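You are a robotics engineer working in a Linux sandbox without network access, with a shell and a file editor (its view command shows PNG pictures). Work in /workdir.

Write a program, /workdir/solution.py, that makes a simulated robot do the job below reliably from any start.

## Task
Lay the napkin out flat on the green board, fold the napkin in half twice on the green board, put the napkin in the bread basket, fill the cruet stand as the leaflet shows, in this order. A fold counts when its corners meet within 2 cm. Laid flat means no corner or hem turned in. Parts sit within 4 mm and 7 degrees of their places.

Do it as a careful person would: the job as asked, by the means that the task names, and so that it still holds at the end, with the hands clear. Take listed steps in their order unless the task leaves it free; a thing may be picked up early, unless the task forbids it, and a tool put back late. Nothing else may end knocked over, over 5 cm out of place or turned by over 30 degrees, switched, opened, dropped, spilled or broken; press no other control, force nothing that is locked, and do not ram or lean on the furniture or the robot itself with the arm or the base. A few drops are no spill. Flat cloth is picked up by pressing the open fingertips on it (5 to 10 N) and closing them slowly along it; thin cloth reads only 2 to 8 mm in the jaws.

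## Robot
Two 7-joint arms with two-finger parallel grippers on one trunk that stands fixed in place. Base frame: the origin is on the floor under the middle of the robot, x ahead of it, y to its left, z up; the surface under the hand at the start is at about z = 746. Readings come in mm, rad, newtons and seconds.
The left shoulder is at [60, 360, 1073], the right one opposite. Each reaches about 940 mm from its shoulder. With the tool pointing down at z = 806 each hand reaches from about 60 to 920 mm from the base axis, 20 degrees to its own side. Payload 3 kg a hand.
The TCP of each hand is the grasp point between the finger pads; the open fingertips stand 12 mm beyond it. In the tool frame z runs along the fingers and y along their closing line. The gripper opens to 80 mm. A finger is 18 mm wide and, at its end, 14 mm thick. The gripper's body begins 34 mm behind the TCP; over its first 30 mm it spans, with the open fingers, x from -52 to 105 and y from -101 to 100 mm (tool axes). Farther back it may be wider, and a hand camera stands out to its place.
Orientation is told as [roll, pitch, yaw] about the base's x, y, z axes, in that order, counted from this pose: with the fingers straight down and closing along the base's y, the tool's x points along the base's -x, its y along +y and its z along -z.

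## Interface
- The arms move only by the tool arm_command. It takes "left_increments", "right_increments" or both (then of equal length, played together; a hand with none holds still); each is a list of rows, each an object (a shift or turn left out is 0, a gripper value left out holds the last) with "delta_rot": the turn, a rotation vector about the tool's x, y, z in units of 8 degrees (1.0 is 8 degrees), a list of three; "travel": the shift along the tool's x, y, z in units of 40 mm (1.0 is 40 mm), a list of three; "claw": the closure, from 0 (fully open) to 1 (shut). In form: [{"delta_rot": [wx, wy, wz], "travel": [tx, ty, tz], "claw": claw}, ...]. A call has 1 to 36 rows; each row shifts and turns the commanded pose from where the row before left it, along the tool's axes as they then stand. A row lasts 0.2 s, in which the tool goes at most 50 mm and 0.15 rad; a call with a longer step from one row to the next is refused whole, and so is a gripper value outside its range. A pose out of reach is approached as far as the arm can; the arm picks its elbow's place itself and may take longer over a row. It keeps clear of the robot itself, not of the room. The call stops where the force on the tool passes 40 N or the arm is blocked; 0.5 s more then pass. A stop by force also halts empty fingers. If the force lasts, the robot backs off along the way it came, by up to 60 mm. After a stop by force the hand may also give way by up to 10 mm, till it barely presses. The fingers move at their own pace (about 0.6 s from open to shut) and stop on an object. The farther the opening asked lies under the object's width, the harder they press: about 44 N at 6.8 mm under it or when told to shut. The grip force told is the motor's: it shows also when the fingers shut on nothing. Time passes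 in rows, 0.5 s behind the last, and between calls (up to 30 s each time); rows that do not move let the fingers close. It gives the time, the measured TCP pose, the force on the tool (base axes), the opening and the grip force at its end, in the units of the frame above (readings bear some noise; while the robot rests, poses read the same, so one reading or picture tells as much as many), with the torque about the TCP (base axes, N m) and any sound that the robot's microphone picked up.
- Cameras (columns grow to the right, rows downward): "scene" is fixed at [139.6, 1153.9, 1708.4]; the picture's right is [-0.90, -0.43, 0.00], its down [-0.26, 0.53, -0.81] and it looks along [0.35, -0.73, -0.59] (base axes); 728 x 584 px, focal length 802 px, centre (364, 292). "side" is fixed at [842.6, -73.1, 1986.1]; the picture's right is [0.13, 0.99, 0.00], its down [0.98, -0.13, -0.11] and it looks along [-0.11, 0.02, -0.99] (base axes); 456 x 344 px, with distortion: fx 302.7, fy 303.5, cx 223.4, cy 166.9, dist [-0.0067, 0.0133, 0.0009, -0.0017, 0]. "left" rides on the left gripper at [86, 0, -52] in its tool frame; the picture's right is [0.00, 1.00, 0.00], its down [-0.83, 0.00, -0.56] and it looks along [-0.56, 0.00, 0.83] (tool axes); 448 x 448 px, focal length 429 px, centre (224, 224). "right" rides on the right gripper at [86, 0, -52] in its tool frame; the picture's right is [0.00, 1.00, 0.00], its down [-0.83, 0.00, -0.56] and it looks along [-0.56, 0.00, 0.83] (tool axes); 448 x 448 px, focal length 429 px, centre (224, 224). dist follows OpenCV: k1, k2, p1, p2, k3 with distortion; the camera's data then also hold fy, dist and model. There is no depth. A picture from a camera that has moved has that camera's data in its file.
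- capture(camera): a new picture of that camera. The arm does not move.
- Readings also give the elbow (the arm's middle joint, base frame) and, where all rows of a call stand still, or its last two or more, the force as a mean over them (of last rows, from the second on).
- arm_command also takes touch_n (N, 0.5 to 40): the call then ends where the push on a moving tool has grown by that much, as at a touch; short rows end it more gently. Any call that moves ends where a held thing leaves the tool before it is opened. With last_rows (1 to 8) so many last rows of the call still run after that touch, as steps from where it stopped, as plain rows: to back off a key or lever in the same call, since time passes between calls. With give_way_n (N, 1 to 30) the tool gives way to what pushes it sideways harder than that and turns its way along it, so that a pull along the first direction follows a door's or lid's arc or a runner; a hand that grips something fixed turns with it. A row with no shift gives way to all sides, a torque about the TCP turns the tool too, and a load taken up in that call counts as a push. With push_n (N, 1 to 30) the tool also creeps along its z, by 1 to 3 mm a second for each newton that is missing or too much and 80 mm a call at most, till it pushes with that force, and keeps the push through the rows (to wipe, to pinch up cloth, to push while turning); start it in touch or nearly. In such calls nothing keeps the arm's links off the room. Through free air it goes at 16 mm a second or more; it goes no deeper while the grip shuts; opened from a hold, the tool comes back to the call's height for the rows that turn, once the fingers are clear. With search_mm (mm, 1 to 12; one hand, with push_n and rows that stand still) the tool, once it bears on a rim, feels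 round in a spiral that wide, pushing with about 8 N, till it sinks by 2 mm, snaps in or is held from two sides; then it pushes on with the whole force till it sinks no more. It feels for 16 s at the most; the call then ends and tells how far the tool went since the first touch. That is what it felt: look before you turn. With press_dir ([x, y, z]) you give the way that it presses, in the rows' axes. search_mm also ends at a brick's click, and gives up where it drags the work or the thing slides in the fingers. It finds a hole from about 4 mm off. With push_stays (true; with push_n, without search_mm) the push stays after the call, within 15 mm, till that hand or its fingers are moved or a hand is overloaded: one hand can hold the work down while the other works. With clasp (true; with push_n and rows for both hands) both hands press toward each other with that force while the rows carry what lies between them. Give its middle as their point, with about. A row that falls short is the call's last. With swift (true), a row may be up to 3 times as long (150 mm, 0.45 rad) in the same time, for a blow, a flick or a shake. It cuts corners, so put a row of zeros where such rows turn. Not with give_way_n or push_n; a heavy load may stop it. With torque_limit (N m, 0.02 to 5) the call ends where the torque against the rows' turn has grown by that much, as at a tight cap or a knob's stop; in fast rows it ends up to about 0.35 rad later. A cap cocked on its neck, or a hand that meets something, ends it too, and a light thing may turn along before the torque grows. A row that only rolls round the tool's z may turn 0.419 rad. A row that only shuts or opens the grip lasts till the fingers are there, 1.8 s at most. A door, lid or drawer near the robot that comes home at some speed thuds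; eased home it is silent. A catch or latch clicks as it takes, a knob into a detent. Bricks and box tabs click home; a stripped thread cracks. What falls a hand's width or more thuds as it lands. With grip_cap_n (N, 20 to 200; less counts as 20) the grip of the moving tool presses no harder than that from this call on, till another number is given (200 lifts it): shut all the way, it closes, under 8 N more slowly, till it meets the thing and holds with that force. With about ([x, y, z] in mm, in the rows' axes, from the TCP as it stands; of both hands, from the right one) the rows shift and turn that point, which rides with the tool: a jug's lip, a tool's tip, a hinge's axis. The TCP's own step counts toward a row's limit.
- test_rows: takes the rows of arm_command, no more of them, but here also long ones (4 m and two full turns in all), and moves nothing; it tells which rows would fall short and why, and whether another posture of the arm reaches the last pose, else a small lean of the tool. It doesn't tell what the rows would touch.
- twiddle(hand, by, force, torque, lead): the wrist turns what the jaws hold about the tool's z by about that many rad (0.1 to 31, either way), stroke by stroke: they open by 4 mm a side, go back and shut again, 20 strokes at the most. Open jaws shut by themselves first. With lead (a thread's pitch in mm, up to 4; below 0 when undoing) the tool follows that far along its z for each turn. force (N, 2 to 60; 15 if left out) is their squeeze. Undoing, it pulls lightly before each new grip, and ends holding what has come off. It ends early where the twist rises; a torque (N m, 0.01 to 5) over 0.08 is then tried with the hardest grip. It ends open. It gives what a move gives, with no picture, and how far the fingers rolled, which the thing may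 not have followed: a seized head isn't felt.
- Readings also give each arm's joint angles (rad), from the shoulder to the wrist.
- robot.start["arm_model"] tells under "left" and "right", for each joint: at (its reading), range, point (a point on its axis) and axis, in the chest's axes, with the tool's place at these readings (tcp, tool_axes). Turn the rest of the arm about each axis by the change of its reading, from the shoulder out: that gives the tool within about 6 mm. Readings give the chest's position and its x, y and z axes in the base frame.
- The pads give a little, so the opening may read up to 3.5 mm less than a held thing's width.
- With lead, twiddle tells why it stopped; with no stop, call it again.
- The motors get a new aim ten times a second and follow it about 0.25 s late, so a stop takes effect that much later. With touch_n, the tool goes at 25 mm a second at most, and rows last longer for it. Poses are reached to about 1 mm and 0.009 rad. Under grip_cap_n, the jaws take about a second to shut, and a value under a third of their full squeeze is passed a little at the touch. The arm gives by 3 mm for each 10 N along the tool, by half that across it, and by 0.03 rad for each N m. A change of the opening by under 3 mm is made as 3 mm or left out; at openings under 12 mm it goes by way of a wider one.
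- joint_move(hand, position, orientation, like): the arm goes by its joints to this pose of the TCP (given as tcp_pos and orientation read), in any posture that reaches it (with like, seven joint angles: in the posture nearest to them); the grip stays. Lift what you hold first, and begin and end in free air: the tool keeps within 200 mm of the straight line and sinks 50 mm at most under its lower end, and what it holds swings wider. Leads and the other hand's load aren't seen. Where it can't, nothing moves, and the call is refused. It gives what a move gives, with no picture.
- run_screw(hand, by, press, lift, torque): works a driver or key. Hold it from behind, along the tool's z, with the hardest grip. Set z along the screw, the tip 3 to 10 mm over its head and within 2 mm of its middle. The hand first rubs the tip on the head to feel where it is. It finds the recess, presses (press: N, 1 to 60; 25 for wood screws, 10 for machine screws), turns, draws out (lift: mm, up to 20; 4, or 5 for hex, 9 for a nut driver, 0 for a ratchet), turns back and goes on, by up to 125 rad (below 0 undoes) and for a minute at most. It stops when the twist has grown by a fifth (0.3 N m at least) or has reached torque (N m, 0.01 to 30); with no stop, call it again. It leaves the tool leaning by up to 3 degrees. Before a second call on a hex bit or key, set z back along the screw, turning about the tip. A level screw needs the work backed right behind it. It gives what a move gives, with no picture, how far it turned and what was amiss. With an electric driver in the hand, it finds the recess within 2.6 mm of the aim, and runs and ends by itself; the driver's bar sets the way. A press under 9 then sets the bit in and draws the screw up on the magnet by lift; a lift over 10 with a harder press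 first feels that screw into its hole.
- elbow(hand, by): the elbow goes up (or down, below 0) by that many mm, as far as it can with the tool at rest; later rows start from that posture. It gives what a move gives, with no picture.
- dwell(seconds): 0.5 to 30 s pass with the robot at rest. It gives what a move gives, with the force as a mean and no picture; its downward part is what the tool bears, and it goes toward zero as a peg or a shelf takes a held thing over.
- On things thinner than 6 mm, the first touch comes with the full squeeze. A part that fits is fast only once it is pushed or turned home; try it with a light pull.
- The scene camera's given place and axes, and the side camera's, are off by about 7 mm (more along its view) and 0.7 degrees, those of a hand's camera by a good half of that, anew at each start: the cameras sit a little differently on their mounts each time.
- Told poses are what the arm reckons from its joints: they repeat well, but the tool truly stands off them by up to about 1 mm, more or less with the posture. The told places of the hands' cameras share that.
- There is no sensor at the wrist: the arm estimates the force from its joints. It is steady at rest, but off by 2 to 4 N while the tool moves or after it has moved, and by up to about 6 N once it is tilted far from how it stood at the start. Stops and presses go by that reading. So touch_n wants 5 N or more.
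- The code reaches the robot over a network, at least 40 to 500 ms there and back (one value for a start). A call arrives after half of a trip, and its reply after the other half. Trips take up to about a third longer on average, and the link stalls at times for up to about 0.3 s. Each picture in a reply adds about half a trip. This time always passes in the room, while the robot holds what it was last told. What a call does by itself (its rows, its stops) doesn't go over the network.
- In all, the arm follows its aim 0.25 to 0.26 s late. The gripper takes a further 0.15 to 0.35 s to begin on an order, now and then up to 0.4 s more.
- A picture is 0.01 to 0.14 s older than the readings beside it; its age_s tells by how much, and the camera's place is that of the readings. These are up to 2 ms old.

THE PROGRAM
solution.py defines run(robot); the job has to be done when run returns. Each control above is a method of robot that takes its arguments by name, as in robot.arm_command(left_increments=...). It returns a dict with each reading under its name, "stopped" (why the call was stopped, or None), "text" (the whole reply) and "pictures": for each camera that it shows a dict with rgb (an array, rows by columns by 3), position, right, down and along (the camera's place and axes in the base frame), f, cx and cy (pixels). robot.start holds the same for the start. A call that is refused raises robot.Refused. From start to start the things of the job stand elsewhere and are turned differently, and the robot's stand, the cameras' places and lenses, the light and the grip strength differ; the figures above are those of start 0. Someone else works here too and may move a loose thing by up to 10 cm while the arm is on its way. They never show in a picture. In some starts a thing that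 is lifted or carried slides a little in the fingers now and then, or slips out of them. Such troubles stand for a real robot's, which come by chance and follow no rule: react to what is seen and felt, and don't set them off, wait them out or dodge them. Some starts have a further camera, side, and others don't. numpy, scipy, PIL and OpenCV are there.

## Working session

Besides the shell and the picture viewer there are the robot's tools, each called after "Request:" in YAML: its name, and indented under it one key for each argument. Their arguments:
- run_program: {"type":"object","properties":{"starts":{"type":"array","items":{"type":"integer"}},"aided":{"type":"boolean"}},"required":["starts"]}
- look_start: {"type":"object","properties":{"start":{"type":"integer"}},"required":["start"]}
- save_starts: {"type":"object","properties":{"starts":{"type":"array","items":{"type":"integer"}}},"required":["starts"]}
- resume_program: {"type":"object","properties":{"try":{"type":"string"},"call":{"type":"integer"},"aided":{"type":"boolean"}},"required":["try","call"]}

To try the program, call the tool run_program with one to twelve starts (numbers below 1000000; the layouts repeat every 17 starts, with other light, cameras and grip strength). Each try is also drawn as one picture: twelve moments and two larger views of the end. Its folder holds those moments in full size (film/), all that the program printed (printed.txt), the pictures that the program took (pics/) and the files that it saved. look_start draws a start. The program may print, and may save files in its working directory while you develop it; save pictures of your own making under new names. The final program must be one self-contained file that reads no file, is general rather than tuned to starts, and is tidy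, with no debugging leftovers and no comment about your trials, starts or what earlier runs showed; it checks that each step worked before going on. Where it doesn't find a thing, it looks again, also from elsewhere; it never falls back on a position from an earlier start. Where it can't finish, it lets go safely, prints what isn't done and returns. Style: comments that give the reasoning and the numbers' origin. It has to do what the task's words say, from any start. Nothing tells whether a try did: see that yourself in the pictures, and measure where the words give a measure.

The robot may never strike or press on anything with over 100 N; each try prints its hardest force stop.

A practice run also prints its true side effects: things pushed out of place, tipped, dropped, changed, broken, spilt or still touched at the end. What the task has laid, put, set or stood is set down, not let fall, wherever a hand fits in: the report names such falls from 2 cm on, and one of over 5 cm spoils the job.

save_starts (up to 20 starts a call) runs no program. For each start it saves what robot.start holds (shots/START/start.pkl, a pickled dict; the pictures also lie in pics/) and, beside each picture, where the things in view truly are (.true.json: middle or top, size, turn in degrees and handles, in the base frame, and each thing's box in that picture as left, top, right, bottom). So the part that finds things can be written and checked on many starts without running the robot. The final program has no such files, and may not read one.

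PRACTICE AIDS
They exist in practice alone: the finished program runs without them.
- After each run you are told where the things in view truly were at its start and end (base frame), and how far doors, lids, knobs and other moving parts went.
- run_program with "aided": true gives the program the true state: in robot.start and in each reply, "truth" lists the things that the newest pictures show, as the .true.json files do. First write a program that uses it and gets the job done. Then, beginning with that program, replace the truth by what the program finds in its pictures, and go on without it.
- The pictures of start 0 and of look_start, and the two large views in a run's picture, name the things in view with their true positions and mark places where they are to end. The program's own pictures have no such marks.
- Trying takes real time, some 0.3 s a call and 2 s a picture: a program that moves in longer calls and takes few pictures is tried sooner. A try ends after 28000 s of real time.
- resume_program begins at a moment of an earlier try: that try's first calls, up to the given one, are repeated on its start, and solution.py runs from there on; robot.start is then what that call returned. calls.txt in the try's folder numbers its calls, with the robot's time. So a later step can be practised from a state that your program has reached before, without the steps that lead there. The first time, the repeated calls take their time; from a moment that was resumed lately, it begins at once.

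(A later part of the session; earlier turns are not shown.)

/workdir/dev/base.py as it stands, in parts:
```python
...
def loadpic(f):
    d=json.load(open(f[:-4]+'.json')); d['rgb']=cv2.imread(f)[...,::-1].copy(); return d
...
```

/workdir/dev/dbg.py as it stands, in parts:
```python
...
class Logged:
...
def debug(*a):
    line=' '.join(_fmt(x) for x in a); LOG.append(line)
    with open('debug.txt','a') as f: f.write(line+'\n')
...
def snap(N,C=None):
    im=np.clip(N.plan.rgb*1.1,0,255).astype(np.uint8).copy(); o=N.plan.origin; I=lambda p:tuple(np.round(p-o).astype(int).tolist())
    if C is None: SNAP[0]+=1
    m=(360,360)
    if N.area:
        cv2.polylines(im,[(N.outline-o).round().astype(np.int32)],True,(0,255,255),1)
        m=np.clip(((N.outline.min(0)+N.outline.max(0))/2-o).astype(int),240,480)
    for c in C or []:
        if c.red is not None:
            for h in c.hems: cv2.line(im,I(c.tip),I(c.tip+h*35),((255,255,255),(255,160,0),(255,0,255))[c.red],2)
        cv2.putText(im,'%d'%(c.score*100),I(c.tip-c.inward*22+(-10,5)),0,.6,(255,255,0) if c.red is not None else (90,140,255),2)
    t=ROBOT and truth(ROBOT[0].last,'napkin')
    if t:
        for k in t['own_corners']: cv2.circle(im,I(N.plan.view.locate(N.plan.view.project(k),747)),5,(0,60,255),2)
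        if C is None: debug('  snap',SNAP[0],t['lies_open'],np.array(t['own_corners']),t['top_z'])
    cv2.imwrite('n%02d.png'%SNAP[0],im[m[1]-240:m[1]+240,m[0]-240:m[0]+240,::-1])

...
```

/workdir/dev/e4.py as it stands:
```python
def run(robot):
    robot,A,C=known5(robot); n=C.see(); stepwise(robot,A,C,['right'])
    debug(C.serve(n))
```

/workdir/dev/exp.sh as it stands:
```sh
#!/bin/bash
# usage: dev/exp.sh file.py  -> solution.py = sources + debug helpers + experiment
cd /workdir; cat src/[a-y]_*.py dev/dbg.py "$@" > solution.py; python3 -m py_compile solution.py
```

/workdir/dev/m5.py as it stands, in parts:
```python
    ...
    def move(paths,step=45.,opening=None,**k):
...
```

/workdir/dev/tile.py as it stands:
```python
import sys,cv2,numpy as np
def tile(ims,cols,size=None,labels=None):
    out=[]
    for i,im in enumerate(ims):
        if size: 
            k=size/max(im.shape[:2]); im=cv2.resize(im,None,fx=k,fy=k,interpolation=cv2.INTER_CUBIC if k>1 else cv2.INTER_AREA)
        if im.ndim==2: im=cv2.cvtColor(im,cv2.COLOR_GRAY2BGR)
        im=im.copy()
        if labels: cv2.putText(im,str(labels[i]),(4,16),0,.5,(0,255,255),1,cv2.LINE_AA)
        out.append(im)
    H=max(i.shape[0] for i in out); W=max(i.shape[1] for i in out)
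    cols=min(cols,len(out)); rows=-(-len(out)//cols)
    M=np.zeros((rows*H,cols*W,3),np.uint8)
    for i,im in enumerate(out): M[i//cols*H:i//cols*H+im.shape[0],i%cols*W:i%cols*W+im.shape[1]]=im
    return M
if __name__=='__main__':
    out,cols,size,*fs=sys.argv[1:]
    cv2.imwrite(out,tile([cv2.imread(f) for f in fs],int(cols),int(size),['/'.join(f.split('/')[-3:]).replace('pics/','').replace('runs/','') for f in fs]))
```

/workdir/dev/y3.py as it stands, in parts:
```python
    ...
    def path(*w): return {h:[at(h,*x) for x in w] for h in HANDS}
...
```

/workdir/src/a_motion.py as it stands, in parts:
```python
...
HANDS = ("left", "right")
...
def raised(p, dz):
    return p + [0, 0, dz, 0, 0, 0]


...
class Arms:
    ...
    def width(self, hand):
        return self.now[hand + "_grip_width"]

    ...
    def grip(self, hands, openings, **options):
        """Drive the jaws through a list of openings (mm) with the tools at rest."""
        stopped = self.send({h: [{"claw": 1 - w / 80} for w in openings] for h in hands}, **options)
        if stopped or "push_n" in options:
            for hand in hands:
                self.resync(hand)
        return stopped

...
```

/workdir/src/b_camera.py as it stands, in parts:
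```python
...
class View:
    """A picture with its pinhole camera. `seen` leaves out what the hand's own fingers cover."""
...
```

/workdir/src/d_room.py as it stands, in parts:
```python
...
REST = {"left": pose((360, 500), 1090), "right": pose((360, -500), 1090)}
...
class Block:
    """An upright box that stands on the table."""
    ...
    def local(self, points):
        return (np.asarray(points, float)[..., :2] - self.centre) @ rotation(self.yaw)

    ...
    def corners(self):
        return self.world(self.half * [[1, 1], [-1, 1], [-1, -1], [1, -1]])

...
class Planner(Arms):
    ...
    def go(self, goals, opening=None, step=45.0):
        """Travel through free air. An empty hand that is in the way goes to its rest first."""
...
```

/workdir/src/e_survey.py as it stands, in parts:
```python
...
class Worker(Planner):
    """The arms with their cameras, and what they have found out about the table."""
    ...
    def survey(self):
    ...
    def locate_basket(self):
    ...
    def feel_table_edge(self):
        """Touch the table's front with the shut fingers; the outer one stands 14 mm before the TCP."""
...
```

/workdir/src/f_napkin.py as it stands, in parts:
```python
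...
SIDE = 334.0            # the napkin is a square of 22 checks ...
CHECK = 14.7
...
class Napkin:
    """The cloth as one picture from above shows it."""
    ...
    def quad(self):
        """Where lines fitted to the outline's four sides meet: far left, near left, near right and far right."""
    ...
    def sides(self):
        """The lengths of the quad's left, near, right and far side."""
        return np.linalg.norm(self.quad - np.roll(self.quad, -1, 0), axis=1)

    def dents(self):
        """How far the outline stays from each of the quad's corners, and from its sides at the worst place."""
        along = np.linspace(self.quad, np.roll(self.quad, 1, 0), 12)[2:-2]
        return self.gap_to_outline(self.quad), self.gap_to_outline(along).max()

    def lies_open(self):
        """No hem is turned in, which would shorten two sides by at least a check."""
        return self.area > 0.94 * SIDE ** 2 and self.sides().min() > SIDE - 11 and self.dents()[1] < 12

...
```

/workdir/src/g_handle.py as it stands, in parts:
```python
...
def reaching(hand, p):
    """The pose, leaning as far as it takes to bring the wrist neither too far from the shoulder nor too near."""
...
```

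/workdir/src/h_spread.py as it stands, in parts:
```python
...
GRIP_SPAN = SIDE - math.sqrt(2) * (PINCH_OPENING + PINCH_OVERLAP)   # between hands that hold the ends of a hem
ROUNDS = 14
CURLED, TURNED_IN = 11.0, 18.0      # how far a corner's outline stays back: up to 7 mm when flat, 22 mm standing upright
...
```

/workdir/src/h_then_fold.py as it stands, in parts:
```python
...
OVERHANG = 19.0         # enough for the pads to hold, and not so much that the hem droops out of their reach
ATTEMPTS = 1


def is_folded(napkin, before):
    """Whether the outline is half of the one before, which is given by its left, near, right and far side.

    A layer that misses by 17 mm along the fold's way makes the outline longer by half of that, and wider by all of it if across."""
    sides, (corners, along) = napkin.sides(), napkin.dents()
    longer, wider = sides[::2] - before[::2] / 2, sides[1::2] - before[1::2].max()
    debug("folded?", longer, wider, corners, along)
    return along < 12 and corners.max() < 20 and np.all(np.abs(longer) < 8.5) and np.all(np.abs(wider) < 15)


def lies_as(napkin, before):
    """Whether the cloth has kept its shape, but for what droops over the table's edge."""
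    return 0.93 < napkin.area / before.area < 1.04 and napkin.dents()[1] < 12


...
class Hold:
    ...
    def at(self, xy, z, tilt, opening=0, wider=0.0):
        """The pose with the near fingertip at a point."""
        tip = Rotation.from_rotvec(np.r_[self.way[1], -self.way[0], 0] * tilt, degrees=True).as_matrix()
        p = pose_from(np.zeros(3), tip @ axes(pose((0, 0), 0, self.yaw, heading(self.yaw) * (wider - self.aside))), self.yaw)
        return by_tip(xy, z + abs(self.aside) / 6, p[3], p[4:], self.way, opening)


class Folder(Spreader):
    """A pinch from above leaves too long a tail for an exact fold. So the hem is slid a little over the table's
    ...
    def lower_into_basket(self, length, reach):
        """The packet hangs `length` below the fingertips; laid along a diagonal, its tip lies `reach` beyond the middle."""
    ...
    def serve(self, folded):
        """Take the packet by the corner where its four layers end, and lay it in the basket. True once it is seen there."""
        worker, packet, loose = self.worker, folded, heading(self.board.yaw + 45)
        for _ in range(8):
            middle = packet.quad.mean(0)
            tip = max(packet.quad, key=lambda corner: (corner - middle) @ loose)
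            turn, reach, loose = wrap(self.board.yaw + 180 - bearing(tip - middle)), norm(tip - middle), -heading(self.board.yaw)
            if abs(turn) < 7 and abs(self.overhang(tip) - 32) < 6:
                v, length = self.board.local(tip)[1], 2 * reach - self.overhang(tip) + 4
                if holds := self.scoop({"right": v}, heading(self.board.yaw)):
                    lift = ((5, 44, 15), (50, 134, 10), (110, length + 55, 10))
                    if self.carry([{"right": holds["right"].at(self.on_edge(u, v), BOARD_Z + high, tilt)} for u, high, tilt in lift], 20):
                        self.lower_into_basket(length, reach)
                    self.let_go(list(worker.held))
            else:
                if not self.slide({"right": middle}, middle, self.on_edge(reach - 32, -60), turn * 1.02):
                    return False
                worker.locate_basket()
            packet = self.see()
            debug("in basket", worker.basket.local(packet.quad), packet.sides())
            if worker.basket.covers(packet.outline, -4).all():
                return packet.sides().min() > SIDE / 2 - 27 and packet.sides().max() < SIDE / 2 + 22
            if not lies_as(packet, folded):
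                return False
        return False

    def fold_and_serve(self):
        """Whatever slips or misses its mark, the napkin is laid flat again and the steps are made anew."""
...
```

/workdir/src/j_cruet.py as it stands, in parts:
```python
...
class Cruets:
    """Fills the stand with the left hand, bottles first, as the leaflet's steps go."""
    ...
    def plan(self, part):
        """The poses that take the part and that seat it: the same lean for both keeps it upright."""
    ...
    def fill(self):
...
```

View /workdir/view/a.png

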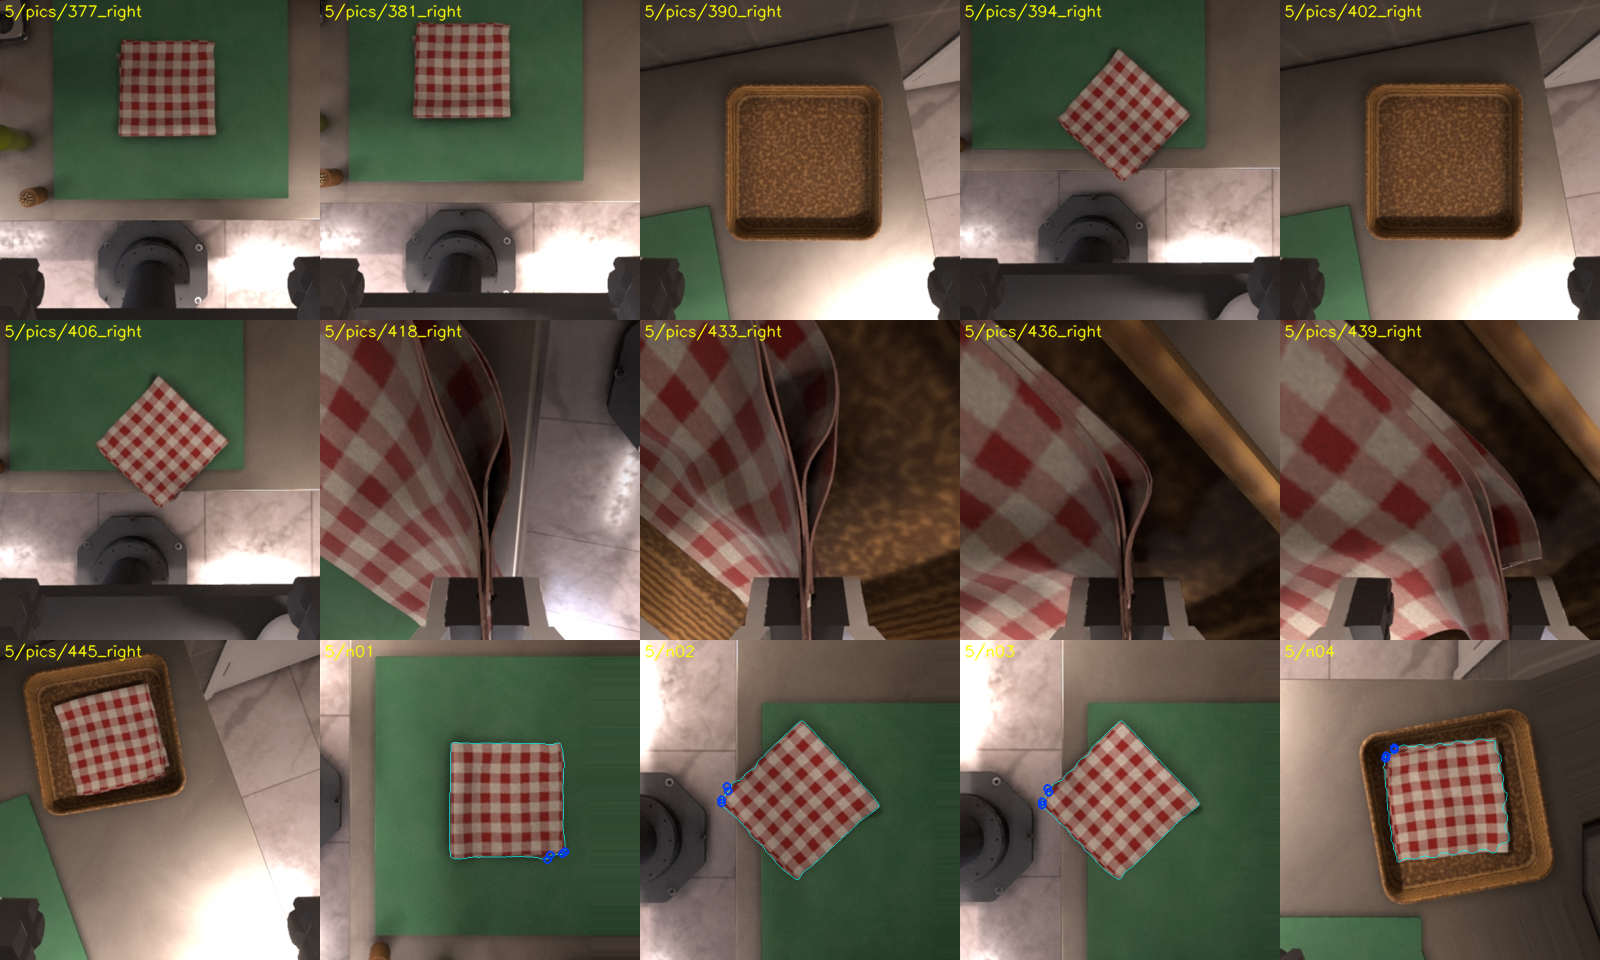

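```bash
cd /workdir; cat dev/base.py; cat runs/090*/pics/$(ls runs/090*/pics | grep right.json | head -1); python3 - <<'P'
s=open('src/f_napkin.py').read()
s=s.replace('''    def lies_open(self):''','''    def unevenness(self):
        """The worst local stretch of the checks inside the quad. A flap that lies on top breaks their even run."""
        along = np.stack(np.meshgrid(*[np.arange(7, side - 7, 2.0) for side in (self.sides()[::2].mean(), self.sides()[1::2].mean())]))
        s, t = (along / (along.max((1, 2), keepdims=True) + 8))[..., None]
        a, b, c, d = self.quad
        values = self.plan.at(self.pink, (a + (b - a) * s) * (1 - t) + (d + (c - d) * s) * t)
        values -= ndimage.gaussian_filter(values, 8)
        waves = ndimage.gaussian_filter(values * np.exp(-1j * math.pi / CHECK * along), (0, 5, 5), mode="constant")[:, 4:-4, 4:-4]
        slips = [np.angle(shifted / waves[:, 1:, 1:]) for shifted in (waves[:, :-1, 1:], waves[:, 1:, :-1])]
        return float(np.hypot(*slips).max()) / 2 * CHECK / math.pi

    def lies_open(self):''')
open('src/f_napkin.py','w').write(s)
P
```

```text
import glob,json,os,sys,pickle
import numpy as np,cv2
sys.path.insert(0,'/workdir/dev')
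from tile import tile
exec(''.join(open(f).read() for f in sorted(glob.glob('/workdir/src/[a-y]_*.py'))))
def loadpic(f):
    d=json.load(open(f[:-4]+'.json')); d['rgb']=cv2.imread(f)[...,::-1].copy(); return d
def loadview(f): return View(loadpic(f))
def save(name,im): cv2.imwrite('/workdir/view/'+name+'.png',im[...,::-1] if im.ndim==3 else im)
{"position": [428.5, -44.2, 1295.8], "right": [-0.0025, -1.0, -0.0029], "down": [-1.0, 0.0025, 0.001], "along": [-0.001, 0.0029, -1.0], "f": 428.9, "cx": 224.0, "cy": 224.0, "age_s": 0.033}
```

```bash
cd /workdir; cat > dev/u1.py <<'P'
exec(open('dev/base.py').read())
def overviews(run):
    for f in sorted(glob.glob(run+'/pics/*_right.png'),key=lambda f:int(os.path.basename(f).split('_')[0])):
        p=loadpic(f)
        if p['position'][2]>1270 and p['along'][2]<-0.9: yield f,View(p,np.array([-1.55,0.02,1.59,0.02,-0.27,0.26]),80)
B=Block((595.6,-60.2),0.107,(205,210),746); ims=[];lab=[]
for r in sys.argv[1:]:
    for f,v in overviews(glob.glob('runs/%s*'%r)[0]):
        n=Napkin(v,B)
        if n.area>20000:
            u=n.unevenness(); print(r,os.path.basename(f)[:3],'%.2f %.2f'%(n.area/SIDE**2,u),end=' | ')
    print()
P
python3 dev/u1.py 080 081 082 083 084 086 088 090 091
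```

```text
080 114 0.99 6.60 | 080 125 0.99 7.49 | 080 134 1.00 0.30 | 080 145 0.98 0.26 | 080 157 0.98 0.26 | 080 174 0.51 0.16 | 
081 114 0.99 6.60 | 081 125 0.99 5.96 | 081 134 0.99 0.31 | 081 145 0.98 0.26 | 081 161 0.51 0.14 | 081 171 0.50 0.27 | 081 180 0.50 0.19 | 081 196 0.36 8.10 | 
082 114 0.99 6.60 | 
083 114 0.99 6.60 | 083 152 0.99 4.77 | 083 161 0.99 0.31 | 083 171 0.99 0.31 | 083 181 0.97 0.25 | 083 198 0.51 0.30 | 083 210 0.50 0.32 | 083 225 0.27 7.30 | 083 238 0.26 7.63 | 083 250 0.26 8.06 | 083 267 0.29 9.17 | 
084 182 0.97 0.25 | 084 186 0.97 0.26 | 084 221 0.51 0.31 | 
086 183 0.97 0.26 | 086 187 0.97 0.25 | 086 205 0.50 0.58 | 086 215 0.50 0.42 | 086 226 0.49 0.39 | 086 240 0.48 0.46 | 086 249 0.49 0.47 | 086 266 0.48 7.54 | 086 278 0.47 3.89 | 086 291 0.48 0.87 | 086 302 0.48 0.73 | 
088 228 0.49 0.38 | 088 232 0.49 0.39 | 088 242 0.49 0.38 | 088 254 0.49 0.38 | 088 273 0.27 9.93 | 
090 228 0.49 0.38 | 090 232 0.49 0.39 | 090 243 0.50 0.39 | 090 261 0.50 0.38 | 090 275 0.50 0.40 | 090 285 0.50 0.38 | 090 302 0.50 0.39 | 090 316 0.50 0.39 | 090 326 0.50 0.39 | 090 370 0.26 0.12 | 
091 377 0.26 0.12 | 091 381 0.26 0.14 | 091 394 0.27 0.13 | 091 406 0.26 0.13 | 091 445 0.26 0.20 | 
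```

```bash
cd /workdir; python3 - <<'P'
s=open('src/h_then_fold.py').read()
s=s.replace('''    debug("folded?", longer, wider, corners, along)
    return along < 12 and corners.max() < 20 and np.all(np.abs(longer) < 8.5) and np.all(np.abs(wider) < 15)
''','''    if np.abs(longer).max() < 40:
        debug("folded?", longer, wider, corners, along, napkin.unevenness())
    return (along < 12 and corners.max() < 20 and np.abs(longer).max() < 8.5 and np.abs(wider).max() < 15 and
            napkin.unevenness() < EVEN)
''')
s=s.replace("ATTEMPTS = 1\n","EVEN = 0.9              # the checks of one wavy layer stretch by up to 0.6, those under a flap's edge by 3 and more\nATTEMPTS = 12\n")
s=s.replace("return 0.93 < napkin.area / before.area < 1.04 and napkin.dents()[1] < 12","return 0.93 < napkin.area / before.area < 1.04 and napkin.dents()[1] < 12")
s=s.replace("self.lower_into_basket(length, reach)","self.lower_into_basket(length, reach + 9)")
s=s.replace("return packet.sides().min() > SIDE / 2 - 27 and packet.sides().max() < SIDE / 2 + 22","return np.abs(packet.sides() - SIDE / 2).max() < 22 and packet.unevenness() < EVEN")
s=s.replace('debug("in basket", worker.basket.local(packet.quad), packet.sides())','debug("in basket", worker.basket.local(packet.quad.mean(0)), packet.sides(), packet.unevenness())')
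open('src/h_then_fold.py','w').write(s)
s=open('src/h_spread.py').read()
s=s.replace("ROUNDS = 14","ROUNDS = 40")
open('src/h_spread.py','w').write(s)
P
cat > src/z_main.py <<'P'


# ----------------------------------------------------------------------------- the job

def withdraw(worker):
    """Open the hands, which hold nothing aloft by now, and take them away from the work."""
    for hand in HANDS:
        with contextlib.suppress(worker.robot.Refused):
            worker.grip([hand], [max(worker.width(hand), 40)] * 3)
            worker.held.pop(hand, None)
            if worker.go({hand: REST[hand]}):
                worker.move({hand: reaching(hand, raised(worker.aim[hand], 100))}, 20)


def run(robot):
    worker = Worker(robot)
    open_steps = ["the napkin is not folded and in the bread basket", "the cruet stand is not filled"]
    try:
        worker.survey()
        worker.locate_basket()
        worker.feel_table_edge()
        Folder(worker).fold_and_serve()
        del open_steps[0]
        Cruets(worker).fill()
        del open_steps[0]
    except (GiveUp, robot.Refused) as reason:
        print(f"Not done: {'; '.join(open_steps)}. Reason: {reason}")
    withdraw(worker)
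P
cat > dev/b1.py <<'P'
LIMIT=950
class Late(Exception): pass
def run(robot):
    robot=Logged(robot,0); ROBOT.append(robot); A=Worker(robot); old=A.picture
    def picture(h):
        if A.now['time']>LIMIT: raise Late()
        return old(h)
    A.picture=picture
    try:
        A.survey(); debug('MOUNTS',{h:m for h,m in A.mounts.items()},A.board.centre,A.board.yaw); pickle.dump((A.mounts,A.board.centre,A.board.yaw),open('cal.pkl','wb'))
        A.locate_basket(); A.feel_table_edge(); C=Folder(A); C.fold_and_serve(); debug('DONE',A.now['time'])
    except (GiveUp,Late) as e: debug('GIVEUP',repr(e))
P
sed -i "s/debug('  snap',SNAP\[0\],/debug('  snap',SNAP[0],'#%d'%ROBOT[0].n,'t%d'%ROBOT[0].last['time'],/" dev/dbg.py; dev/exp.sh dev/b1.py
```

```text
(no output)
```

Request:
run_program:
  starts: [55,59,61,67,51,54,60,64]
  aided: true

```text
start 55: the program crashed; ended at 91 s after 38 calls; force stops 0; side effects: none; picture: runs/092_start55/film.png
truly, at the start (base frame, mm): napkin middle [497.0, -403.0, 755.0], its own corners [[542.0, -359.0, 741.0], [592.0, -427.0, 747.0], [527.0, -515.0, 741.0], [419.0, -317.0, 741.0]], 31% lying open; green board top [545.0, -60.0, 746.0], turned 90.0 degrees; bread basket top [844.0, -408.0, 745.0], turned -91.0 degrees; cruet stand middle [630.0, 273.0, 796.0], turned -90.0 degrees; oil cruet middle [438.0, 336.0, 810.0], turned 83.0 degrees; chilli oil bottle middle [513.0, 284.0, 789.0], turned -121.0 degrees; vinegar cruet middle [620.0, 450.0, 810.0], turned -85.0 degrees; salt shaker middle [517.0, 190.0, 773.0], turned -171.0 degrees; toothpick holder middle [549.0, 451.0, 771.0], turned -160.0 degrees; pepper shaker middle [424.0, 243.0, 773.0], turned 43.0 degrees; cruet stand leaflet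 middle [865.0, 140.0, 873.0], turned -87.0 degrees
truly, at the end (base frame, mm): napkin middle [497.0, -403.0, 755.0], its own corners [[542.0, -359.0, 741.0], [592.0, -427.0, 747.0], [527.0, -515.0, 741.0], [419.0, -317.0, 741.0]], 31% lying open; green board top [545.0, -60.0, 746.0], turned 90.0 degrees; bread basket top [844.0, -408.0, 745.0], turned -91.0 degrees; cruet stand middle [630.0, 273.0, 796.0], turned -90.0 degrees; oil cruet middle [438.0, 336.0, 810.0], turned 83.0 degrees; chilli oil bottle middle [513.0, 284.0, 789.0], turned -121.0 degrees; vinegar cruet middle [620.0, 450.0, 810.0], turned -85.0 degrees; salt shaker middle [517.0, 190.0, 773.0], turned -171.0 degrees; toothpick holder middle [549.0, 451.0, 771.0], turned -160.0 degrees; pepper shaker middle [424.0, 243.0, 773.0], turned 43.0 degrees
Traceback (most recent call last):
  File "solution.py", line 2139, in run
    A.locate_basket(); A.feel_table_edge(); C=Folder(A); C.fold_and_serve(); debug('DONE',A.now['time'])
                                                         ~~~~~~~~~~~~~~~~^^
  File "solution.py", line 1597, in fold_and_serve
    strip = self.fold(self.lay_flat(), 1)
                      ~~~~~~~~~~~~~^^
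  File "solution.py", line 1336, in lay_flat
    napkin = self.see()
  File "solution.py", line 956, in see
    snap(napkin)
    ~~~~^^^^^^^^
  File "solution.py", line 2115, in snap
    if C is None: debug('  snap',SNAP[0],'#%d'%ROBOT[0].n,'t%d'%ROBOT[0].last['time'],t['lies_open'],np.array(t['own_corners']),t['top_z'])
                                                                ~~~~~~~~~~~~~^^^^^^^^
KeyError: 'time'

start 59: the program crashed; ended at 96 s after 39 calls; force stops 0; side effects: none; picture: runs/092_start59/film.png
truly, at the start (base frame, mm): napkin middle [607.0, -441.0, 756.0], its own corners [[656.0, -416.0, 741.0], [699.0, -469.0, 749.0], [631.0, -557.0, 741.0], [491.0, -367.0, 743.0]], 32% lying open; green board top [695.0, -60.0, 746.0], turned 90.0 degrees; bread basket top [929.0, -409.0, 745.0], turned -94.0 degrees; cruet stand middle [802.0, 292.0, 796.0], turned -20.0 degrees; oil cruet middle [637.0, 192.0, 810.0], turned 117.0 degrees; chilli oil bottle middle [563.0, 221.0, 789.0], turned 70.0 degrees; vinegar cruet middle [582.0, 325.0, 810.0], turned -96.0 degrees; salt shaker middle [635.0, 257.0, 773.0], turned -62.0 degrees; toothpick holder middle [822.0, 442.0, 771.0], turned -64.0 degrees; pepper shaker middle [703.0, 166.0, 773.0], turned -72.0 degrees
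truly, at the end (base frame, mm): napkin middle [607.0, -441.0, 756.0], its own corners [[656.0, -416.0, 741.0], [699.0, -469.0, 749.0], [631.0, -557.0, 741.0], [491.0, -367.0, 743.0]], 32% lying open; green board top [695.0, -60.0, 746.0], turned 90.0 degrees; bread basket top [929.0, -409.0, 745.0], turned -94.0 degrees; cruet stand middle [802.0, 292.0, 796.0], turned -20.0 degrees; oil cruet middle [637.0, 192.0, 810.0], turned 117.0 degrees; chilli oil bottle middle [563.0, 221.0, 789.0], turned 70.0 degrees; vinegar cruet middle [582.0, 325.0, 810.0], turned -96.0 degrees; salt shaker middle [635.0, 257.0, 773.0], turned -62.0 degrees; toothpick holder middle [822.0, 442.0, 771.0], turned -64.0 degrees; pepper shaker middle [703.0, 166.0, 773.0], turned -72.0 degrees
Traceback (most recent call last):
  File "solution.py", line 2139, in run
    A.locate_basket(); A.feel_table_edge(); C=Folder(A); C.fold_and_serve(); debug('DONE',A.now['time'])
                                                         ~~~~~~~~~~~~~~~~^^
  File "solution.py", line 1597, in fold_and_serve
    strip = self.fold(self.lay_flat(), 1)
                      ~~~~~~~~~~~~~^^
  File "solution.py", line 1336, in lay_flat
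    napkin = self.see()
  File "solution.py", line 956, in see
    snap(napkin)
    ~~~~^^^^^^^^
  File "solution.py", line 2115, in snap
    if C is None: debug('  snap',SNAP[0],'#%d'%ROBOT[0].n,'t%d'%ROBOT[0].last['time'],t['lies_open'],np.array(t['own_corners']),t['top_z'])
                                                                ~~~~~~~~~~~~~^^^^^^^^
KeyError: 'time'

start 61: the program crashed; ended at 93 s after 38 calls; force stops 0; side effects: none; picture: runs/092_start61/film.png
truly, at the start (base frame, mm): napkin middle [404.0, -350.0, 756.0], its own corners [[445.0, -323.0, 741.0], [507.0, -377.0, 742.0], [435.0, -461.0, 741.0], [297.0, -278.0, 741.0]], 28% lying open; green board top [495.0, -10.0, 746.0], turned 90.0 degrees; bread basket top [742.0, -357.0, 745.0], turned -70.0 degrees; cruet stand middle [601.0, 306.0, 796.0], turned 109.0 degrees; oil cruet middle [494.0, 487.0, 810.0], turned 157.0 degrees; chilli oil bottle middle [312.0, 235.0, 789.0], turned -155.0 degrees; vinegar cruet middle [318.0, 295.0, 810.0], turned -21.0 degrees; salt shaker middle [368.0, 222.0, 773.0], turned 136.0 degrees; toothpick holder middle [398.0, 298.0, 771.0], turned -5.0 degrees; pepper shaker middle [375.0, 361.0, 773.0], turned -111.0 degrees; bread basket middle [742.0, -357.0, 760.0], turned -70.0 degrees; cruet stand leaflet middle [807.0, 253.0, 873.0], turned -87.0 degrees
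truly, at the end (base frame, mm): napkin middle [404.0, -350.0, 756.0], its own corners [[445.0, -323.0, 741.0], [507.0, -377.0, 742.0], [435.0, -461.0, 741.0], [297.0, -278.0, 741.0]], 28% lying open; green board top [495.0, -10.0, 746.0], turned 90.0 degrees; bread basket top [742.0, -357.0, 745.0], turned -70.0 degrees; cruet stand middle [601.0, 306.0, 796.0], turned 109.0 degrees; oil cruet middle [494.0, 487.0, 810.0], turned 157.0 degrees; chilli oil bottle middle [312.0, 235.0, 789.0], turned -155.0 degrees; vinegar cruet middle [318.0, 295.0, 810.0], turned -21.0 degrees; salt shaker middle [368.0, 222.0, 773.0], turned 136.0 degrees; toothpick holder middle [398.0, 298.0, 771.0], turned -5.0 degrees; pepper shaker middle [375.0, 361.0, 773.0], turned -111.0 degrees
Traceback (most recent call last):
  File "solution.py", line 2139, in run
    A.locate_basket(); A.feel_table_edge(); C=Folder(A); C.fold_and_serve(); debug('DONE',A.now['time'])
                                                         ~~~~~~~~~~~~~~~~^^
  File "solution.py", line 1597, in fold_and_serve
    strip = self.fold(self.lay_flat(), 1)
                      ~~~~~~~~~~~~~^^
  File "solution.py", line 1336, in lay_flat
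    napkin = self.see()
  File "solution.py", line 956, in see
    snap(napkin)
    ~~~~^^^^^^^^
  File "solution.py", line 2115, in snap
    if C is None: debug('  snap',SNAP[0],'#%d'%ROBOT[0].n,'t%d'%ROBOT[0].last['time'],t['lies_open'],np.array(t['own_corners']),t['top_z'])
                                                                ~~~~~~~~~~~~~^^^^^^^^
KeyError: 'time'

start 67: the program crashed; ended at 89 s after 38 calls; force stops 0; side effects: none; picture: runs/092_start67/film.png
truly, at the start (base frame, mm): napkin middle [571.0, -260.0, 756.0], its own corners [[596.0, -230.0, 741.0], [670.0, -297.0, 741.0], [579.0, -342.0, 741.0], [483.0, -182.0, 741.0]], 28% lying open; green board top [645.0, 90.0, 746.0], turned 90.0 degrees; bread basket top [895.0, -249.0, 745.0], turned -67.0 degrees; cruet stand middle [776.0, 441.0, 796.0], turned -65.0 degrees; oil cruet middle [617.0, 487.0, 810.0], turned -84.0 degrees; chilli oil bottle middle [486.0, 433.0, 789.0], turned -134.0 degrees; vinegar cruet middle [518.0, 325.0, 810.0], turned -37.0 degrees; salt shaker middle [595.0, 378.0, 773.0], turned 79.0 degrees; toothpick holder middle [441.0, 320.0, 771.0], turned 23.0 degrees; pepper shaker middle [642.0, 601.0, 773.0], turned -170.0 degrees
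truly, at the end (base frame, mm): napkin middle [571.0, -260.0, 756.0], its own corners [[596.0, -230.0, 741.0], [670.0, -297.0, 741.0], [579.0, -342.0, 741.0], [483.0, -182.0, 741.0]], 28% lying open; green board top [645.0, 90.0, 746.0], turned 90.0 degrees; bread basket top [895.0, -249.0, 745.0], turned -67.0 degrees; cruet stand middle [776.0, 441.0, 796.0], turned -65.0 degrees; oil cruet middle [617.0, 487.0, 810.0], turned -84.0 degrees; chilli oil bottle middle [486.0, 433.0, 789.0], turned -134.0 degrees; vinegar cruet middle [518.0, 325.0, 810.0], turned -37.0 degrees; salt shaker middle [595.0, 378.0, 773.0], turned 79.0 degrees; toothpick holder middle [441.0, 320.0, 771.0], turned 23.0 degrees; pepper shaker middle [642.0, 601.0, 773.0], turned -170.0 degrees
Traceback (most recent call last):
  File "solution.py", line 2139, in run
    A.locate_basket(); A.feel_table_edge(); C=Folder(A); C.fold_and_serve(); debug('DONE',A.now['time'])
                                                         ~~~~~~~~~~~~~~~~^^
  File "solution.py", line 1597, in fold_and_serve
    strip = self.fold(self.lay_flat(), 1)
                      ~~~~~~~~~~~~~^^
  File "solution.py", line 1336, in lay_flat
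    napkin = self.see()
  File "solution.py", line 956, in see
    snap(napkin)
    ~~~~^^^^^^^^
  File "solution.py", line 2115, in snap
    if C is None: debug('  snap',SNAP[0],'#%d'%ROBOT[0].n,'t%d'%ROBOT[0].last['time'],t['lies_open'],np.array(t['own_corners']),t['top_z'])
                                                                ~~~~~~~~~~~~~^^^^^^^^
KeyError: 'time'

start 51: the program crashed; ended at 82 s after 37 calls; force stops 0; side effects: none; picture: runs/092_start51/film.png
truly, at the start (base frame, mm): napkin middle [587.0, -308.0, 758.0], its own corners [[638.0, -294.0, 740.0], [674.0, -344.0, 762.0], [602.0, -391.0, 778.0], [512.0, -215.0, 741.0]], 29% lying open; green board top [645.0, 40.0, 746.0], turned 90.0 degrees; bread basket top [860.0, -351.0, 745.0], turned -89.0 degrees; cruet stand middle [739.0, 482.0, 796.0], turned -112.0 degrees; oil cruet middle [476.0, 279.0, 810.0], turned -132.0 degrees; chilli oil bottle middle [731.0, 284.0, 789.0], turned -150.0 degrees; vinegar cruet middle [606.0, 373.0, 810.0], turned -104.0 degrees; salt shaker middle [603.0, 553.0, 773.0], turned 129.0 degrees; toothpick holder middle [612.0, 479.0, 771.0], turned -154.0 degrees; pepper shaker middle [548.0, 302.0, 773.0], turned 99.0 degrees; bread basket middle [860.0, -351.0, 760.0], turned -89.0 degrees
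truly, at the end (base frame, mm): napkin middle [587.0, -308.0, 758.0], its own corners [[638.0, -294.0, 740.0], [674.0, -344.0, 762.0], [602.0, -391.0, 778.0], [512.0, -215.0, 741.0]], 29% lying open; green board top [645.0, 40.0, 746.0], turned 90.0 degrees; bread basket top [860.0, -351.0, 745.0], turned -89.0 degrees; cruet stand middle [739.0, 482.0, 796.0], turned -112.0 degrees; oil cruet middle [476.0, 279.0, 810.0], turned -132.0 degrees; chilli oil bottle middle [731.0, 284.0, 789.0], turned -150.0 degrees; vinegar cruet middle [606.0, 373.0, 810.0], turned -104.0 degrees; salt shaker middle [603.0, 553.0, 773.0], turned 129.0 degrees; toothpick holder middle [612.0, 479.0, 771.0], turned -154.0 degrees; pepper shaker middle [548.0, 302.0, 773.0], turned 99.0 degrees
Traceback (most recent call last):
  File "solution.py", line 2139, in run
    A.locate_basket(); A.feel_table_edge(); C=Folder(A); C.fold_and_serve(); debug('DONE',A.now['time'])
                                                         ~~~~~~~~~~~~~~~~^^
  File "solution.py", line 1597, in fold_and_serve
    strip = self.fold(self.lay_flat(), 1)
                      ~~~~~~~~~~~~~^^
  File "solution.py", line 1336, in lay_flat
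    napkin = self.see()
  File "solution.py", line 956, in see
    snap(napkin)
    ~~~~^^^^^^^^
  File "solution.py", line 2115, in snap
    if C is None: debug('  snap',SNAP[0],'#%d'%ROBOT[0].n,'t%d'%ROBOT[0].last['time'],t['lies_open'],np.array(t['own_corners']),t['top_z'])
                                                                ~~~~~~~~~~~~~^^^^^^^^
KeyError: 'time'

start 54: the program crashed; ended at 85 s after 37 calls; force stops 0; side effects: none; picture: runs/092_start54/film.png
truly, at the start (base frame, mm): napkin middle [575.0, -262.0, 759.0], its own corners [[617.0, -230.0, 740.0], [671.0, -297.0, 741.0], [623.0, -358.0, 741.0], [524.0, -200.0, 744.0]], 24% lying open; green board top [645.0, 90.0, 746.0], turned 90.0 degrees; bread basket top [871.0, -301.0, 745.0], turned -78.0 degrees; cruet stand middle [768.0, 439.0, 796.0], turned -4.0 degrees; oil cruet middle [602.0, 547.0, 810.0], turned 98.0 degrees; chilli oil bottle middle [603.0, 362.0, 789.0], turned 160.0 degrees; vinegar cruet middle [742.0, 582.0, 810.0], turned 174.0 degrees; salt shaker middle [548.0, 446.0, 773.0], turned 114.0 degrees; toothpick holder middle [535.0, 340.0, 771.0], turned -51.0 degrees; pepper shaker middle [664.0, 321.0, 773.0], turned -176.0 degrees
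truly, at the end (base frame, mm): napkin middle [575.0, -262.0, 759.0], its own corners [[617.0, -230.0, 740.0], [671.0, -297.0, 741.0], [623.0, -358.0, 741.0], [524.0, -200.0, 744.0]], 24% lying open; green board top [645.0, 90.0, 746.0], turned 90.0 degrees; bread basket top [871.0, -301.0, 745.0], turned -78.0 degrees; cruet stand middle [768.0, 439.0, 796.0], turned -4.0 degrees; oil cruet middle [602.0, 547.0, 810.0], turned 98.0 degrees; chilli oil bottle middle [603.0, 362.0, 789.0], turned 160.0 degrees; vinegar cruet middle [742.0, 582.0, 810.0], turned 174.0 degrees; salt shaker middle [548.0, 446.0, 773.0], turned 114.0 degrees; toothpick holder middle [535.0, 340.0, 771.0], turned -51.0 degrees; pepper shaker middle [664.0, 321.0, 773.0], turned -176.0 degrees
Traceback (most recent call last):
  File "solution.py", line 2139, in run
    A.locate_basket(); A.feel_table_edge(); C=Folder(A); C.fold_and_serve(); debug('DONE',A.now['time'])
                                                         ~~~~~~~~~~~~~~~~^^
  File "solution.py", line 1597, in fold_and_serve
    strip = self.fold(self.lay_flat(), 1)
                      ~~~~~~~~~~~~~^^
  File "solution.py", line 1336, in lay_flat
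    napkin = self.see()
  File "solution.py", line 956, in see
    snap(napkin)
    ~~~~^^^^^^^^
  File "solution.py", line 2115, in snap
    if C is None: debug('  snap',SNAP[0],'#%d'%ROBOT[0].n,'t%d'%ROBOT[0].last['time'],t['lies_open'],np.array(t['own_corners']),t['top_z'])
                                                                ~~~~~~~~~~~~~^^^^^^^^
KeyError: 'time'

start 60: the program crashed; ended at 88 s after 36 calls; force stops 0; side effects: none; picture: runs/092_start60/film.png
truly, at the start (base frame, mm): napkin middle [486.0, -296.0, 758.0], its own corners [[546.0, -254.0, 741.0], [580.0, -345.0, 742.0], [464.0, -397.0, 741.0], [376.0, -181.0, 741.0]], 32% lying open; green board top [545.0, 40.0, 746.0], turned 90.0 degrees; bread basket top [761.0, -322.0, 745.0], turned -93.0 degrees; cruet stand middle [610.0, 370.0, 796.0], turned 86.0 degrees; oil cruet middle [571.0, 596.0, 810.0], turned 175.0 degrees; chilli oil bottle middle [484.0, 508.0, 789.0], turned -106.0 degrees; vinegar cruet middle [476.0, 271.0, 810.0], turned 38.0 degrees; salt shaker middle [479.0, 349.0, 773.0], turned -103.0 degrees; toothpick holder middle [569.0, 509.0, 771.0], turned -124.0 degrees; pepper shaker middle [406.0, 369.0, 773.0], turned 33.0 degrees; bread basket middle [761.0, -322.0, 760.0], turned -93.0 degrees; cruet stand leaflet middle [884.0, 258.0, 873.0], turned -91.0 degrees
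truly, at the end (base frame, mm): napkin middle [486.0, -296.0, 758.0], its own corners [[546.0, -254.0, 741.0], [580.0, -345.0, 742.0], [464.0, -397.0, 741.0], [376.0, -181.0, 741.0]], 32% lying open; green board top [545.0, 40.0, 746.0], turned 90.0 degrees; bread basket top [761.0, -322.0, 745.0], turned -93.0 degrees; cruet stand middle [610.0, 370.0, 796.0], turned 86.0 degrees; oil cruet middle [571.0, 596.0, 810.0], turned 175.0 degrees; chilli oil bottle middle [484.0, 508.0, 789.0], turned -106.0 degrees; vinegar cruet middle [476.0, 271.0, 810.0], turned 38.0 degrees; salt shaker middle [479.0, 349.0, 773.0], turned -103.0 degrees; toothpick holder middle [569.0, 509.0, 771.0], turned -124.0 degrees; pepper shaker middle [406.0, 369.0, 773.0], turned 33.0 degrees
Traceback (most recent call last):
  File "solution.py", line 2139, in run
    A.locate_basket(); A.feel_table_edge(); C=Folder(A); C.fold_and_serve(); debug('DONE',A.now['time'])
                                                         ~~~~~~~~~~~~~~~~^^
  File "solution.py", line 1597, in fold_and_serve
    strip = self.fold(self.lay_flat(), 1)
                      ~~~~~~~~~~~~~^^
  File "solution.py", line 1336, in lay_flat
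    napkin = self.see()
  File "solution.py", line 956, in see
    snap(napkin)
    ~~~~^^^^^^^^
  File "solution.py", line 2115, in snap
    if C is None: debug('  snap',SNAP[0],'#%d'%ROBOT[0].n,'t%d'%ROBOT[0].last['time'],t['lies_open'],np.array(t['own_corners']),t['top_z'])
                                                                ~~~~~~~~~~~~~^^^^^^^^
KeyError: 'time'

start 64: the program crashed; ended at 93 s after 38 calls; force stops 0; side effects: none; picture: runs/092_start64/film.png
truly, at the start (base frame, mm): napkin middle [546.0, -238.0, 755.0], its own corners [[583.0, -183.0, 741.0], [628.0, -329.0, 741.0], [531.0, -365.0, 741.0], [430.0, -168.0, 741.0]], 36% lying open; green board top [595.0, 90.0, 746.0], turned 90.0 degrees; bread basket top [823.0, -303.0, 745.0], turned -77.0 degrees; cruet stand middle [701.0, 412.0, 796.0], turned -15.0 degrees; oil cruet middle [441.0, 413.0, 810.0], turned -151.0 degrees; chilli oil bottle middle [775.0, 554.0, 789.0], turned -111.0 degrees; vinegar cruet middle [550.0, 389.0, 810.0], turned -152.0 degrees; salt shaker middle [478.0, 319.0, 773.0], turned 144.0 degrees; toothpick holder middle [390.0, 322.0, 771.0], turned -107.0 degrees; pepper shaker middle [565.0, 469.0, 773.0], turned 9.0 degrees; bread basket middle [823.0, -303.0, 760.0], turned -77.0 degrees
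truly, at the end (base frame, mm): napkin middle [546.0, -238.0, 755.0], its own corners [[583.0, -183.0, 741.0], [628.0, -329.0, 741.0], [531.0, -365.0, 741.0], [430.0, -168.0, 741.0]], 36% lying open; green board top [595.0, 90.0, 746.0], turned 90.0 degrees; bread basket top [823.0, -303.0, 745.0], turned -77.0 degrees; cruet stand middle [701.0, 412.0, 796.0], turned -15.0 degrees; oil cruet middle [441.0, 413.0, 810.0], turned -151.0 degrees; chilli oil bottle middle [775.0, 554.0, 789.0], turned -111.0 degrees; vinegar cruet middle [550.0, 389.0, 810.0], turned -152.0 degrees; salt shaker middle [478.0, 319.0, 773.0], turned 144.0 degrees; toothpick holder middle [390.0, 322.0, 771.0], turned -107.0 degrees; pepper shaker middle [565.0, 469.0, 773.0], turned 9.0 degrees
Traceback (most recent call last):
  File "solution.py", line 2139, in run
    A.locate_basket(); A.feel_table_edge(); C=Folder(A); C.fold_and_serve(); debug('DONE',A.now['time'])
                                                         ~~~~~~~~~~~~~~~~^^
  File "solution.py", line 1597, in fold_and_serve
    strip = self.fold(self.lay_flat(), 1)
                      ~~~~~~~~~~~~~^^
  File "solution.py", line 1336, in lay_flat
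    napkin = self.see()
  File "solution.py", line 956, in see
    snap(napkin)
    ~~~~^^^^^^^^
  File "solution.py", line 2115, in snap
    if C is None: debug('  snap',SNAP[0],'#%d'%ROBOT[0].n,'t%d'%ROBOT[0].last['time'],t['lies_open'],np.array(t['own_corners']),t['top_z'])
                                                                ~~~~~~~~~~~~~^^^^^^^^
KeyError: 'time'
```

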